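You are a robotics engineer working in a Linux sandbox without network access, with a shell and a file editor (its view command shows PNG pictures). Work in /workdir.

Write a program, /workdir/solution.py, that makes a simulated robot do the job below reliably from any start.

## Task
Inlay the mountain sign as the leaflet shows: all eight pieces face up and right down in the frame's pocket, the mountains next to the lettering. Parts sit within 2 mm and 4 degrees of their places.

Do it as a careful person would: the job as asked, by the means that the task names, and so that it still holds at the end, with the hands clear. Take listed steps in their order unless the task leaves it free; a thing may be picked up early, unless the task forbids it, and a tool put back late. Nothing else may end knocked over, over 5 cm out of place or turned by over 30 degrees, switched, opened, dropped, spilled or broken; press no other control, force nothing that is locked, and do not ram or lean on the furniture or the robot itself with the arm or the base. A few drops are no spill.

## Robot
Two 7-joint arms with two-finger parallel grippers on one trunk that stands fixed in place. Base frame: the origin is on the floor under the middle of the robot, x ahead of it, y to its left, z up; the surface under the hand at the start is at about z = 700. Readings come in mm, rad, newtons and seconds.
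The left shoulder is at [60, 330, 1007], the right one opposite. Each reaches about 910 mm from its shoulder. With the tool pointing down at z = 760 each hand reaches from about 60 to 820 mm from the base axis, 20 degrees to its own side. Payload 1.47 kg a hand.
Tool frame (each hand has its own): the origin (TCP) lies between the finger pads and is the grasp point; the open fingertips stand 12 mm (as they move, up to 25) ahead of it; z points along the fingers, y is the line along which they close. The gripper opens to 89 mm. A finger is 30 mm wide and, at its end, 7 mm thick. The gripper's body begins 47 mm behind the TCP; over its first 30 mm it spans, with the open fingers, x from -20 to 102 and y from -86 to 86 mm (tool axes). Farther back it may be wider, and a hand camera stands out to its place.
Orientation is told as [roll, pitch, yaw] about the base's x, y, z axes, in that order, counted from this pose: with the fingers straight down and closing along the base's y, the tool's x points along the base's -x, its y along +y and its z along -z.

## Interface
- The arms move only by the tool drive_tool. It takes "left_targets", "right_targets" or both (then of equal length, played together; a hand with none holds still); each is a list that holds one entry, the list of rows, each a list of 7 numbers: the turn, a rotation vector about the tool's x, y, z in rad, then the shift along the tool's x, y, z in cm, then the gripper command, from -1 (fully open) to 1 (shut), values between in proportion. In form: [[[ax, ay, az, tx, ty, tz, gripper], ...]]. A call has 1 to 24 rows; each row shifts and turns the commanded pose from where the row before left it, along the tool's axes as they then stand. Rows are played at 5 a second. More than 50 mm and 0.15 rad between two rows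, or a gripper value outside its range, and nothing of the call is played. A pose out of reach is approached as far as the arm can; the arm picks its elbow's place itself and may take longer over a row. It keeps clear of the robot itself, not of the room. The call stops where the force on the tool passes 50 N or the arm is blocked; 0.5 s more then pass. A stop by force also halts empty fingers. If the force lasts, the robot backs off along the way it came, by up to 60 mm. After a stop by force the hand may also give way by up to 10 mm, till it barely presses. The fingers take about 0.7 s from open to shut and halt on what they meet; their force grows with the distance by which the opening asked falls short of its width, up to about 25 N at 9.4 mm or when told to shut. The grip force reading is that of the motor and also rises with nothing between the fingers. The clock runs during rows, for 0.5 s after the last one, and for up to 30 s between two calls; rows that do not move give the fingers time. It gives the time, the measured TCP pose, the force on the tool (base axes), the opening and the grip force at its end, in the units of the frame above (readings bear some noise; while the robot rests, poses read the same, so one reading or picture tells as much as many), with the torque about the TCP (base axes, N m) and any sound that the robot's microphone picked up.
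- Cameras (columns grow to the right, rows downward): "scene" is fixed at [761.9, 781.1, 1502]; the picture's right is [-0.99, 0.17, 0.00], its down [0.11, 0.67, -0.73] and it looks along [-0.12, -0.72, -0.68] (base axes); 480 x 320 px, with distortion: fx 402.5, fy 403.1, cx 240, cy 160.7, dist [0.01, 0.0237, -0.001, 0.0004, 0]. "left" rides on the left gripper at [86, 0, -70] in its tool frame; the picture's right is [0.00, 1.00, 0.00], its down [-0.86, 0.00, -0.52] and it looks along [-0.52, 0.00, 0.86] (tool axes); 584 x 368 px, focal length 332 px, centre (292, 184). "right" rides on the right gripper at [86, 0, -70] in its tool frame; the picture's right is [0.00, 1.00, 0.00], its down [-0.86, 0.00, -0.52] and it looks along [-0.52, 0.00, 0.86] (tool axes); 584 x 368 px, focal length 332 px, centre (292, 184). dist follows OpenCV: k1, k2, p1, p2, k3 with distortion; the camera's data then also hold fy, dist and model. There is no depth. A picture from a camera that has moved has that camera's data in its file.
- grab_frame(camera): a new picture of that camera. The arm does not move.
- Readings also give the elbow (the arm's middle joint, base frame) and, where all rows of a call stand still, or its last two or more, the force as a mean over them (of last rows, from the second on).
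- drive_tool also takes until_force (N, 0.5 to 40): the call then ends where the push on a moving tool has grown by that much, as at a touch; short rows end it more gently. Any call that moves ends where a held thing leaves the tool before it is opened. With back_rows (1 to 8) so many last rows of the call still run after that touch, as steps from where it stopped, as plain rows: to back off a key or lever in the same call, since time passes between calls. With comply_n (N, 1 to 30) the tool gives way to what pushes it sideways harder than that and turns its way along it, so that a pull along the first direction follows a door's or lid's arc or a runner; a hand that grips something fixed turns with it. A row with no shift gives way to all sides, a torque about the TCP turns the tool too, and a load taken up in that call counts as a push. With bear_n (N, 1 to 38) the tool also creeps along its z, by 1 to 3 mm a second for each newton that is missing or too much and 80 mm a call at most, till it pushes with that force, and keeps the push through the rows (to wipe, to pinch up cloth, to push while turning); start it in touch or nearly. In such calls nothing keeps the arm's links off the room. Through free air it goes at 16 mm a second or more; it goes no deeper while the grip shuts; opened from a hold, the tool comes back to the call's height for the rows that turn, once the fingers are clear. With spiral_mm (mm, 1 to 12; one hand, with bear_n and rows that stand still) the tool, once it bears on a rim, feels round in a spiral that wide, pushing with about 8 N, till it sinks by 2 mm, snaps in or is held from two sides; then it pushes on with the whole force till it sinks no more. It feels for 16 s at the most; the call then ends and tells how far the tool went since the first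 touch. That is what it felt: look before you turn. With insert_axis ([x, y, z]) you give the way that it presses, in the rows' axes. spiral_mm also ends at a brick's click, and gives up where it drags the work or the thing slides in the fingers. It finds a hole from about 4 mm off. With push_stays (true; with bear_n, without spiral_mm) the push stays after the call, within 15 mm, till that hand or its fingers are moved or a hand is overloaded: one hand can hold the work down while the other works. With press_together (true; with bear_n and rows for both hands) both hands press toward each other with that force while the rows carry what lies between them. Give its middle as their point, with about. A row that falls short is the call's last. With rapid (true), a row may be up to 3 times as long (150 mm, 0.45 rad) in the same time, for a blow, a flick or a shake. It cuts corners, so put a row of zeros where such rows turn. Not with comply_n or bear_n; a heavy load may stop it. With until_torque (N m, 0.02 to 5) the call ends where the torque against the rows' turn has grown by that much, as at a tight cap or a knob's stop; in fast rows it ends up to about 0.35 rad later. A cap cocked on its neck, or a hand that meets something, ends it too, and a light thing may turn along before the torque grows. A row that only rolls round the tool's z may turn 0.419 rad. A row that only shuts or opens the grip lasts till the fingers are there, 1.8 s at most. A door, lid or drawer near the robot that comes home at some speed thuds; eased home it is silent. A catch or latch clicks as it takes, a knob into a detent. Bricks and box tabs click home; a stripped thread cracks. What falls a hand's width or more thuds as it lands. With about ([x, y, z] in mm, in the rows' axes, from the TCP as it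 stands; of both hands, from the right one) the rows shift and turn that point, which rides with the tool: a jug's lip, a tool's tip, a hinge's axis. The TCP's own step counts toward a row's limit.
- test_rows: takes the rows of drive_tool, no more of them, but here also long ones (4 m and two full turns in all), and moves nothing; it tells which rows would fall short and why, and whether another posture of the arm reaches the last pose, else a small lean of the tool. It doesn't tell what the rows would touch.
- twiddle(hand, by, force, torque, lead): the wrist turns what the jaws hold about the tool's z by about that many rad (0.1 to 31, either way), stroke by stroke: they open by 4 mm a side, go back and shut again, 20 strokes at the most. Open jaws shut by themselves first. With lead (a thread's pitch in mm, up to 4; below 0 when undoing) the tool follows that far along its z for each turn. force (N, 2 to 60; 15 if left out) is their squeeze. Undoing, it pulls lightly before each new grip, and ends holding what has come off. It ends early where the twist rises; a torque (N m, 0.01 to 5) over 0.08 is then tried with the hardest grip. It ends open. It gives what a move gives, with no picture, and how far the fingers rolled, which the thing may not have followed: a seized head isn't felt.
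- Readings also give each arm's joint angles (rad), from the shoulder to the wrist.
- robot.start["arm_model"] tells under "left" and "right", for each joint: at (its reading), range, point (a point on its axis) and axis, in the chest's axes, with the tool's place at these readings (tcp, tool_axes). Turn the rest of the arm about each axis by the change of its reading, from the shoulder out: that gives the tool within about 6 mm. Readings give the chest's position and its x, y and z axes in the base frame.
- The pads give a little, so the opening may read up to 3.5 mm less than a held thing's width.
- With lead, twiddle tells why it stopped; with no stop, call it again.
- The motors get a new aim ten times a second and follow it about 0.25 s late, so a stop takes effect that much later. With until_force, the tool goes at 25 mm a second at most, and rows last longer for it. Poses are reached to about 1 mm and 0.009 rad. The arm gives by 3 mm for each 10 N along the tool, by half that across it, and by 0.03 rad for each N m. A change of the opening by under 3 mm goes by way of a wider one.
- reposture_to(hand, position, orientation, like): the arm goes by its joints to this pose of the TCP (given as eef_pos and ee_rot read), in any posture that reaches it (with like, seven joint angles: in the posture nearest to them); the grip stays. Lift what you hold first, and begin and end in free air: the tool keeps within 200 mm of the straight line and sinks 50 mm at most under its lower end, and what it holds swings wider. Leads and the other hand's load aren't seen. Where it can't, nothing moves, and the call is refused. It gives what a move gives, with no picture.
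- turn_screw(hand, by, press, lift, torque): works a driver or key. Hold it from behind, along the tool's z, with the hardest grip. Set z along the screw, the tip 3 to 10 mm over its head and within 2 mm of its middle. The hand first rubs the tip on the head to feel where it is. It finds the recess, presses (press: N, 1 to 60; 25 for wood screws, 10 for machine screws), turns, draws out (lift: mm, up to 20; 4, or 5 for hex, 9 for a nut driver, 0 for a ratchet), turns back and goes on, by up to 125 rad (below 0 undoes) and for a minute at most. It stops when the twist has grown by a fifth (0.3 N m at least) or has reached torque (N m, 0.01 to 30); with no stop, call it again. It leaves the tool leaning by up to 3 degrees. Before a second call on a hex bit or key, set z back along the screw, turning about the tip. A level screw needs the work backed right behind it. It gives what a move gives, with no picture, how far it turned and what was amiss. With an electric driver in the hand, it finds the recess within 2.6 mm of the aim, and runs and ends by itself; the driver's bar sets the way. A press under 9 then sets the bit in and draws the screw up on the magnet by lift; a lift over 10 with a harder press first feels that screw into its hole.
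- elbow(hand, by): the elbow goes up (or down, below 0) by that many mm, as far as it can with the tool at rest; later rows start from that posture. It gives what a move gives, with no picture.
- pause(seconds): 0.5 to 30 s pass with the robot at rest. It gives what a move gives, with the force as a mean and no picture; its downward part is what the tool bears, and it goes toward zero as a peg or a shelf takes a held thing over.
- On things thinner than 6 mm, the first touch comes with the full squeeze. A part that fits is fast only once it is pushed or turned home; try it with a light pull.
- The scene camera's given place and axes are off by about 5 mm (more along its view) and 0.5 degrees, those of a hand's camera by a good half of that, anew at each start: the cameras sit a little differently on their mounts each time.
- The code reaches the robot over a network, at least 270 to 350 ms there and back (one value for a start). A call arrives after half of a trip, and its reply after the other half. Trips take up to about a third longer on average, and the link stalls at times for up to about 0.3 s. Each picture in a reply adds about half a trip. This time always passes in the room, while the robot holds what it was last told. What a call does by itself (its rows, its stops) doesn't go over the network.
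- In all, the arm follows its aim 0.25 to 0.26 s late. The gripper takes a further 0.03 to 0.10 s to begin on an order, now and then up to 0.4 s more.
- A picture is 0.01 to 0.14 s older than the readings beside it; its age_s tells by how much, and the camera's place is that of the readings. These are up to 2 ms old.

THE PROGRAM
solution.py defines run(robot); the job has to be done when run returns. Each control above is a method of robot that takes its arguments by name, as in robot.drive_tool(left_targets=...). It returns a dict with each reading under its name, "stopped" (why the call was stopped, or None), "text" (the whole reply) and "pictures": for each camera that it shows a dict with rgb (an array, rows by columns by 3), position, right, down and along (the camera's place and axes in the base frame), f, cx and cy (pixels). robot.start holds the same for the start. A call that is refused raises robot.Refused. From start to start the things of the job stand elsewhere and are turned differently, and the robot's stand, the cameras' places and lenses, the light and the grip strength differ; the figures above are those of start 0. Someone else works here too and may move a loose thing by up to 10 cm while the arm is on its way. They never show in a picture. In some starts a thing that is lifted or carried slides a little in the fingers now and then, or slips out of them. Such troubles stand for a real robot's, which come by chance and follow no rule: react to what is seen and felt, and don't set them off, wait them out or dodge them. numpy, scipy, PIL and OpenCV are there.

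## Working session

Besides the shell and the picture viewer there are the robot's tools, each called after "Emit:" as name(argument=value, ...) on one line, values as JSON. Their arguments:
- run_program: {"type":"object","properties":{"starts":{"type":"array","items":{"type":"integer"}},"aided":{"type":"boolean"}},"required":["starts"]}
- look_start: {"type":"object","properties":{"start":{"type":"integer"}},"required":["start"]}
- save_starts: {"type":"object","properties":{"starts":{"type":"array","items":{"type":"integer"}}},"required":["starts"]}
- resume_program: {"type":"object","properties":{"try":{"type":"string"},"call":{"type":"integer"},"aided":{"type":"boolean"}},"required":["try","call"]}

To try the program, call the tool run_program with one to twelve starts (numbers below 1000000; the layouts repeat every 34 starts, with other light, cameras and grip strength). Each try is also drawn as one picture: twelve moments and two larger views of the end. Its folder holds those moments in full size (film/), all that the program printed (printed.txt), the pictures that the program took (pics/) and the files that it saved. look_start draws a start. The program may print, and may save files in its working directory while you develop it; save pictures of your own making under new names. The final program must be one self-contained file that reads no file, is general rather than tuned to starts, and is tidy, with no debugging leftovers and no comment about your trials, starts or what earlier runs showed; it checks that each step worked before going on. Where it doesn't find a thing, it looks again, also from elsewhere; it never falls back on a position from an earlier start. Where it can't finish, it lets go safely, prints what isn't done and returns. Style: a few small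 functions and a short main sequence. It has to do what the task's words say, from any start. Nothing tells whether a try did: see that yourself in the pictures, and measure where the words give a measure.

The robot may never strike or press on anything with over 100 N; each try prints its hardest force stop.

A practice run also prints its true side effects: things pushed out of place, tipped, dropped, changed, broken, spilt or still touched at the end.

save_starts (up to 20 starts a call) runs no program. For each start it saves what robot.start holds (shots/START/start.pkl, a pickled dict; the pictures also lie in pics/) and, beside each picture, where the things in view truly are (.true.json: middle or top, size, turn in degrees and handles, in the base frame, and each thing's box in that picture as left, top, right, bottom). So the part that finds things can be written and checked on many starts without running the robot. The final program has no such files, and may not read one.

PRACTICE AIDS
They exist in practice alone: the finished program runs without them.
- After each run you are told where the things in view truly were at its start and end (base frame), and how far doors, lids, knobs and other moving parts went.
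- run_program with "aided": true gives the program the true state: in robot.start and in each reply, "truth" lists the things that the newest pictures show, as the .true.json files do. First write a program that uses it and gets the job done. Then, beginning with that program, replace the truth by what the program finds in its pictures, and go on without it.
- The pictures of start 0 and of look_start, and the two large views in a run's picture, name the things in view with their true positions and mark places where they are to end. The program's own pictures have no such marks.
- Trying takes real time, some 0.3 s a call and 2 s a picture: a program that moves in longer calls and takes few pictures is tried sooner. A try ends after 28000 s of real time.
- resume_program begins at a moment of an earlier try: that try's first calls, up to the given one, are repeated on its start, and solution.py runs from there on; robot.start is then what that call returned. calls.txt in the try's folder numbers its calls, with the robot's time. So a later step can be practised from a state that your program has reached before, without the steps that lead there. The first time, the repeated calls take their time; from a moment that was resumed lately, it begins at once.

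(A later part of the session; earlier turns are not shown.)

View /workdir/runs/031_start52/film.png

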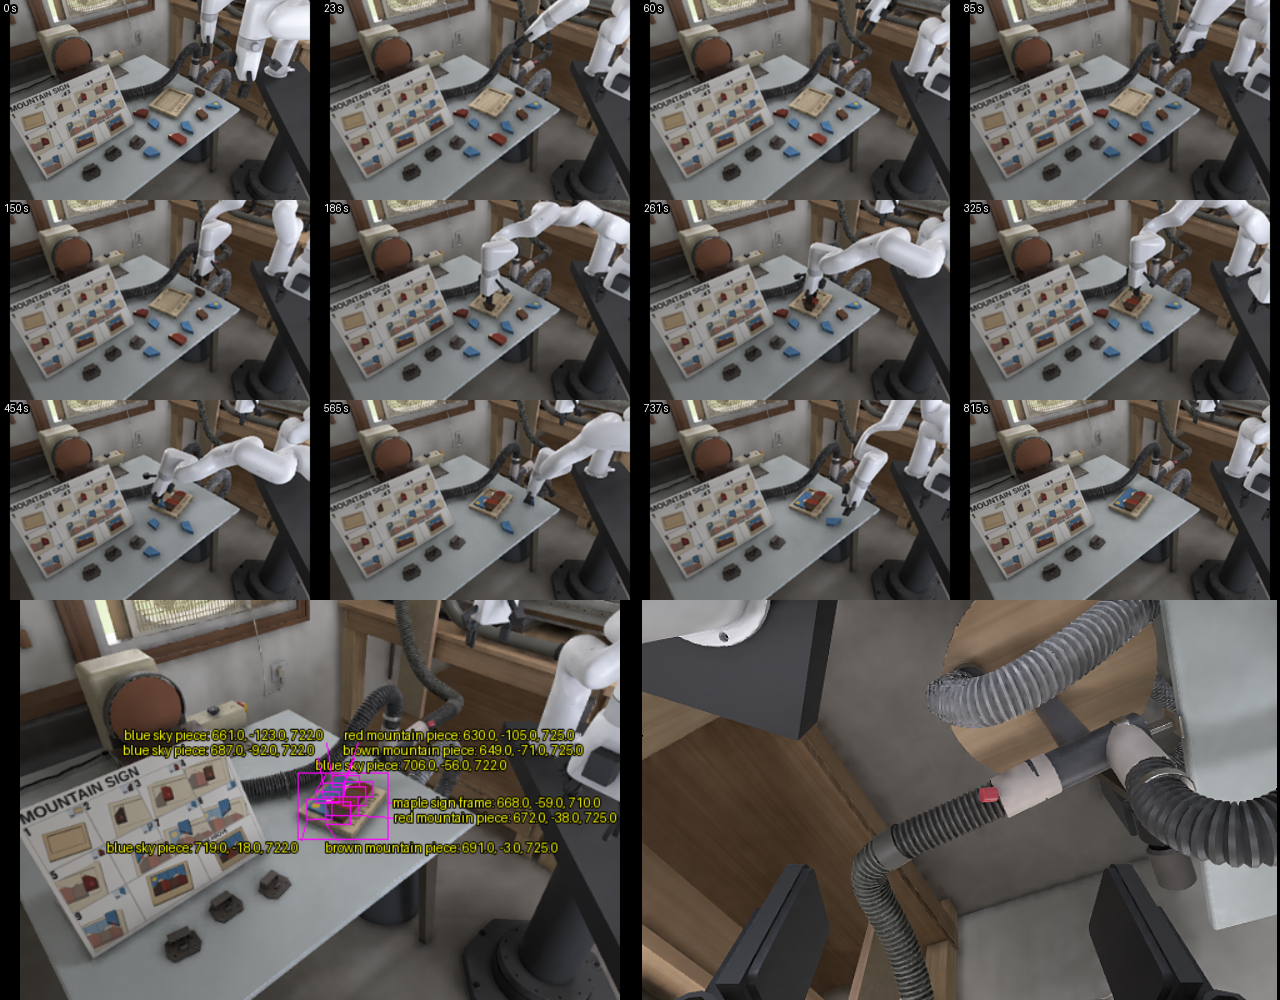

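```bash
cd /workdir && awk '/^\[353 /,/^\[415 /' runs/031_start52/printed.txt | cut -c1-200; head -c 1500 runs/031_start52/calls.txt; cat dev/meas.py | head -50
```

```text
[353 627s]   at right <309.1 -346.7 1040.7 az -69.8 z -0.00,-0.00> stretch 330 roll -1.99/-2.02
[353 627s] PLAN blue sky piece 4 left 3.83 39.70 57.70 <-2.1 5.4 39.8 az -90.0 z -0.00,0.28> None
[355 631s]   at left <593.1 128.8 795.5 az 104.2 z 0.07,-0.27> stretch 461 roll 1.36/1.36
[356 631s]   track blue sky piece 4 [0.96] <0.0 0.4 0.0 yaw -0.1 tilt 0.0,-0.0>
[358 636s]   track blue sky piece 4 [0.78 0.78] <-0.0 0.3 0.0 yaw 0.2 tilt -0.0,0.0>
[360 639s]   gentle 2.00 5.00
[361 641s] gripped 39.70 39.70 <0.4 -0.6 -1.6 yaw -0.0 tilt 0.0,-0.4> [-0.50 0.20 0.00]
Looking again: the fingers missed the blue sky piece 4.
[365 649s]   at left <558.9 -84.5 953.3 az 14.8 z 0.00,-0.00> stretch 603 roll 2.19/2.11
[366 649s] frame [0.81 0.00 0.00] <667.1 -58.9 699.2 yaw -118.5 tilt 0.0,-0.0>
[368 655s]   at left <606.1 94.3 897.7 az 120.2 z 0.10,-0.17> stretch 497 roll 0.78/0.81
[371 660s]   at left <530.8 58.7 879.5 az 44.9 z 0.11,0.10> stretch 472 roll 1.67/1.65
[374 663s]   at left <581.0 118.6 924.0 az 15.0 z -0.29,-0.08> stretch 575 roll 2.60/2.56
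[375 663s]     rank 2.89 2.89 2.89 2.89
[375 663s] located blue sky piece 4 2.89 0.81 <593.3 118.4 699.2 yaw -165.9 tilt -0.0,-0.0> <-182.5 -182.1 -13.0 yaw -47.4 tilt -0.0,0.0>
[375 663s] PLAN blue sky piece 4 left 0.00 39.70 57.70 <-2.1 -0.0 30.6 az 90.0 z -0.00,0.00> <505.5 42.2 699.2 yaw -88.5 tilt 0.0,0.0>
[378 685s]   at left <595.8 116.4 790.7 az -76.1 z -0.00,0.00> stretch 502 roll -2.19/-1.84
[380 686s]   track blue sky piece 4 [1.00] <-0.1 -0.2 0.0 yaw 0.2 tilt 0.0,0.0>
[382 691s]   track blue sky piece 4 [0.99] <-0.5 0.3 0.0 yaw 0.1 tilt 0.0,0.0>
[384 694s]   gentle 2.00 4.60
[385 695s] gripped 39.70 39.70 <0.3 0.3 0.4 yaw -0.0 tilt 0.2,0.1> [-0.20 -0.90 0.60]
[387 698s]   watch blue sky piece 4 0.89 <-0.3 -0.2 -0.0 yaw -0.1 tilt -0.0,0.4>
[389 708s]   at left <504.6 44.4 762.0 az 1.4 z 0.00,-0.00> stretch 451 roll 2.55/2.18
[392 715s] laid <0.3 0.9 0.1 yaw 0.0 tilt 0.2,-0.0>
[395 723s]   at left <311.3 347.0 1041.0 az 40.0 z 0.00,0.00> stretch 330 roll 2.51/2.44
[395 723s] PLAN blue sky piece 4 right 3.32 39.70 57.70 <-2.1 5.4 39.8 az 90.0 z 0.00,0.28> None
[397 728s]   at right <495.6 45.9 799.0 az 1.4 z 0.28,0.01> stretch 453 roll -2.10/-1.88
[399 729s]   track blue sky piece 4 [1.00] <0.6 -0.3 0.0 yaw 0.1 tilt 0.0,0.0>
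[401 734s]   track blue sky piece 4 [0.09 0.09] <0.7 2.0 0.0 yaw 1.7 tilt -0.0,-0.0>
Looking again: the blue sky piece 4 is not where it was.
[404 740s]   at right <574.0 -5.3 950.2 az -29.8 z 0.00,0.00> stretch 563 roll -2.06/-2.00
[405 740s] frame [0.83 0.00] <667.5 -58.8 699.2 yaw -118.5 tilt 0.0,-0.0>
[407 745s]   at right <502.9 61.6 897.0 az -90.0 z -0.00,0.20> stretch 501 roll -1.02/-0.98
[410 750s]   at right <426.7 62.0 877.5 az -14.9 z 0.14,-0.04> stretch 460 roll -1.91/-1.83
[414 753s]     rank 2.89 2.89 2.89 2.89
[414 753s] located blue sky piece 4 2.89 0.79 <564.5 82.7 699.2 yaw -88.8 tilt -0.0,0.0> <-137.4 -190.6 -13.0 yaw 29.7 tilt 0.0,0.0>
[414 753s] PLAN blue sky piece 4 right 2.94 39.70 57.70 <-2.1 5.4 39.8 az 90.0 z 0.00,0.28> None
[416 763s]   at right <553.5 85.4 796.5 az 1.5 z 0.28,0.00> stretch 521 roll -2.18/-2.11
[417 763s]   track blue sky piece 4 [1.00] <0.1 -0.0 0.0 yaw 0.0 tilt 0.0,0.0>
[419 768s]   track blue sky piece 4 [0.78 0.78] <0.5 0.2 0.0 yaw -0.0 tilt -0.0,0.0>
[423 772s]   gentle 2.10 4.20
[424 774s] gripped 39.80 39.70 <0.3 -0.5 -0.1 yaw -0.2 tilt -0.0,-0.2> [-0.10 -0.50 0.70]
[426 776s]   watch blue sky piece 4 0.66 <0.8 -0.1 0.0 yaw 0.0 tilt -0.0,0.3>
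[426 776s]   slid? 0.88 1.95 <1.1 1.5 -1.0 yaw 0.3 tilt 0.2,1.3>
[427 780s]   at right <671.3 -134.7 785.0 az -28.0 z 0.24,-0.12> stretch 524 roll -2.04/-2.04
[428 780s]   watch blue sky piece 4 0.68 <0.1 0.2 0.0 yaw 0.0 tilt 0.0,0.3>
[428 780s]   slid? 0.88 1.23 <0.3 1.4 -0.8 yaw 0.4 tilt 0.2,1.1>
[428 780s]   track frame [0.88] <0.2 -0.0 0.0 yaw -0.2 tilt -0.0,-0.0>
[434 788s]   watch blue sky piece 4 0.57 <-0.0 0.5 -0.0 yaw -0.0 tilt 0.0,-0.4>
[434 788s]   slid? 0.29 32.22 <-0.8 2.0 1.9 yaw -0.2 tilt 0.0,-7.8>
[434 788s]   track frame [1.00] <-0.0 0.0 -0.0 yaw 0.2 tilt -0.0,-0.0>
[436 792s] aimed <-0.8 -0.7 2.5 yaw -0.1 tilt 0.0,-0.1> 4.54 [0.50 -1.20 -1.70] False
[437 795s] entered <-0.9 -0.6 -1.8 yaw -0.1 tilt 0.0,-0.1> 0.24 [-0.40 -2.10 1.80] False
[438 796s] rested <-0.9 -0.6 -1.8 yaw -0.1 tilt 0.0,-0.1> 0.24 [-0.80 -2.50 2.30] False
[442 804s] touched 0.13 [-0.70 -0.50 0.50] stopped in row 12 (right hand): the force on the tool changed by as mu
[446 809s] frame [0.78 0.78 0.00] <667.3 -59.0 699.2 yaw -118.5 tilt 0.0,-0.0>
[446 809s] inspect brown mountain piece 1 0.67 0.90 <-0.8 -0.6 0.0 yaw 0.5 tilt -0.0,0.0>
[446 809s] inspect red mountain piece 2 0.83 0.92 <-0.6 -0.5 0.0 yaw -0.3 tilt -0.0,0.0>
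[446 809s] inspect brown mountain piece 3 0.82 0.90 <-0.9 -0.5 0.0 yaw 0.3 tilt 0.0,0.0>
[446 809s] inspect red mountain piece 4 0.87 0.90 <-1.3 -0.3 0.0 yaw 0.2 tilt 0.0,0.0>
[446 809s] inspect blue sky piece 1 0.64 0.80 <-0.5 0.4 0.0 yaw -0.4 tilt -0.0,-0.0>
[446 809s] inspect blue sky piece 2 0.75 0.85 <-0.3 1.4 -0.0 yaw 2.3 tilt 0.0,-0.0>
[446 809s] inspect blue sky piece 3 0.76 0.88 <-0.2 2.5 0.0 yaw -2.7 tilt 0.0,-0.0>
[446 809s] inspect blue sky piece 4 0.76 0.86 <0.2 3.5 0.0 yaw -0.4 tilt 0.0,-0.0>
[447 815s]   at right <309.2 -343.7 1043.8 az -70.0 z -0.00,0.00> stretch 333 roll -1.97/-1.91
1 0.3 s grab_frame
2 0.8 s grab_frame
3 4.5 s drive_tool
4 6.2 s elbow
5 7.5 s elbow
6 9.2 s drive_tool
7 12.0 s reposture_to
8 12.3 s grab_frame
9 13.6 s test_rows
10 17.2 s drive_tool
11 17.5 s grab_frame
12 18.0 s test_rows
13 20.0 s drive_tool
14 20.5 s grab_frame
15 21.0 s test_rows
16 23.2 s drive_tool
17 23.5 s grab_frame
18 24.0 s test_rows
19 27.8 s drive_tool
20 28.1 s grab_frame
21 28.6 s test_rows
22 30.6 s drive_tool
23 30.9 s grab_frame
24 31.4 s test_rows
25 33.6 s drive_tool
26 33.9 s grab_frame
27 34.4 s test_rows
28 38.2 s drive_tool
29 38.5 s grab_frame
30 39.1 s test_rows
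31 41.1 s drive_tool
32 41.4 s grab_frame
33 41.9 s test_rows
34 44.1 s drive_tool
35 44.4 s grab_frame
36 44.9 s test_rows
37 47.5 s drive_tool
38 47.9 s grab_frame
39 48.4 s test_rows
40 50.4 s drive_tool
41 50.7 s grab_frame
42 51.2 s test_rows
43 53.4 s drive_tool
44 53.8 s grab_frame
45 54.3 s test_rows
46 60.0 s drive_tool
47 63.5 s drive_tool
48 63.9 s grab_frame
49 64.4 s test_rows
50 66.5 s drive_tool
51 66.8 s grab_frame
52 67.2 s test_rows
53 69.4 s drive_tool
54 69.7 s grab_frame
55 70.2 s test_rows
56 74.0 s drive_tool
57 74.2 s grab_frame
58 74.8 s test_rows
59 76.7 s drive_tool
60 77.1 s grab_frame
61 77.6 s test_rows
62 79.8 s drive_tool
63 80.1 s grab_frame
64 80.6 s test_rows
65 84.5 s drive_tool
66 84.8 s grab_frame
67 85.3 s test_rows
68 87.3 s drive_tool
69 87.6 s grab_frame
70 88.1 s test_rows
71 90.3 s drive_tool
72 90.7 s grab_frame
73 105.7 s test_rows
74 109.2 s import numpy as np,cv2,pickle,sys
from scipy.spatial.transform import Rotation as Rot
from scipy.optimize import least_squares
from scipy.ndimage import map_coordinates
views=[]
for f,sel in (('runs/004_start21/out.pkl',range(4,11)),('runs/005_start21/out.pkl',range(0,12))):
    o=pickle.load(open(f,'rb'))
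    for i in sel: views.append(o[i]['pictures']['left'])
names=['M1','M2','M3','M4','S1','S2','S3','S4']
init={'M1':(409,113,-107,34,73),'M2':(271,444,-109,74,46),'M3':(302,213,-91,46,66),'M4':(480,428,-77,66,30),
      'S1':(303,108,-79,72,33),'S2':(280,521,-83,33,59),'S3':(362,458,-105,59,39),'S4':(291,315,-80,39,75)}
P={'cam':np.zeros(6),'k':np.zeros(4),'F':np.array([454,284,np.radians(-89)]),'Fd':np.array([196,160,-81,81,-43,63,721,712.])}
for n in names:
    x,y,a,l,r=init[n]; P[n]=np.array([x,y,np.radians(a),40,l,r,24 if n[0]=='M' else 18.])
for i in range(len(views)): P[f'v{i}']=np.zeros(6)
keys=list(P); 
def pack(P): return np.concatenate([P[k] for k in keys])
def unpack(x):
    o={};i=0
    for k in keys: o[k]=x[i:i+len(P[k])]; i+=len(P[k])
    return o
def cam(Q,i):
    v=views[i];A=np.array([v['right'],v['down'],v['along']]).T
    c=Q['cam']+Q[f'v{i}']
    return v['position']+A@c[:3], A@Rot.from_rotvec(c[3:]).as_matrix()
def proj(Q,i,X):
    p,A=cam(Q,i);c=(X-p)@A;xy=c[:,:2]/c[:,2:]
    k=Q['k']; xy=xy*(1+k[1]*(xy**2).sum(1,keepdims=True))
    return xy*(332.1+k[0])+[291.5+k[2],183.5+k[3]]
def place(poly,z,x,y,a):
    c,s=np.cos(a),np.sin(a);poly=np.array(poly,float)
    return np.c_[x+c*poly[:,0]-s*poly[:,1],y+s*poly[:,0]+c*poly[:,1],np.full(len(poly),z)]
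def rings(Q):
    R={}
    W,H,u0,u1,v0,v1,zt,zf=Q['Fd']
    R['Fo']=place([(-W/2,-H/2),(W/2,-H/2),(W/2,H/2),(-W/2,H/2)],zt-0.6,*Q['F'])
    pk=[(u0,v0),(u1,v0),(u1,v1),(u0,v1)]
    R['Fp']=place(pk,zt,*Q['F']);R['Ff']=place(pk,zf,*Q['F'])
    for n in names:
        x,y,a,w,l,r,t=Q[n];h=max(l,r)/2
        poly=[(-w/2,-h),(w/2,-h),(w/2,r-h),(-w/2,l-h)] if n[0]=='M' else [(-w/2,h-l),(w/2,h-r),(w/2,h),(-w/2,h)]
        R[n+'t']=place(poly,700+t,x,y,a);R[n+'b']=place(poly,700,x,y,a)
    return R
def measure(Q,rng):
    R=rings(Q);obs=[]
    for i,v in enumerate(views):
        im=v['rgb'].astype(np.float32);p,A=cam(Q,i)
        dark=cv2.dilate(((im.max(2)<60)&(im.max(2)-im.min(2)<12)).astype(np.uint8),np.ones((7,7)))
        for k,X in R.items():
            for e in range(4):
```

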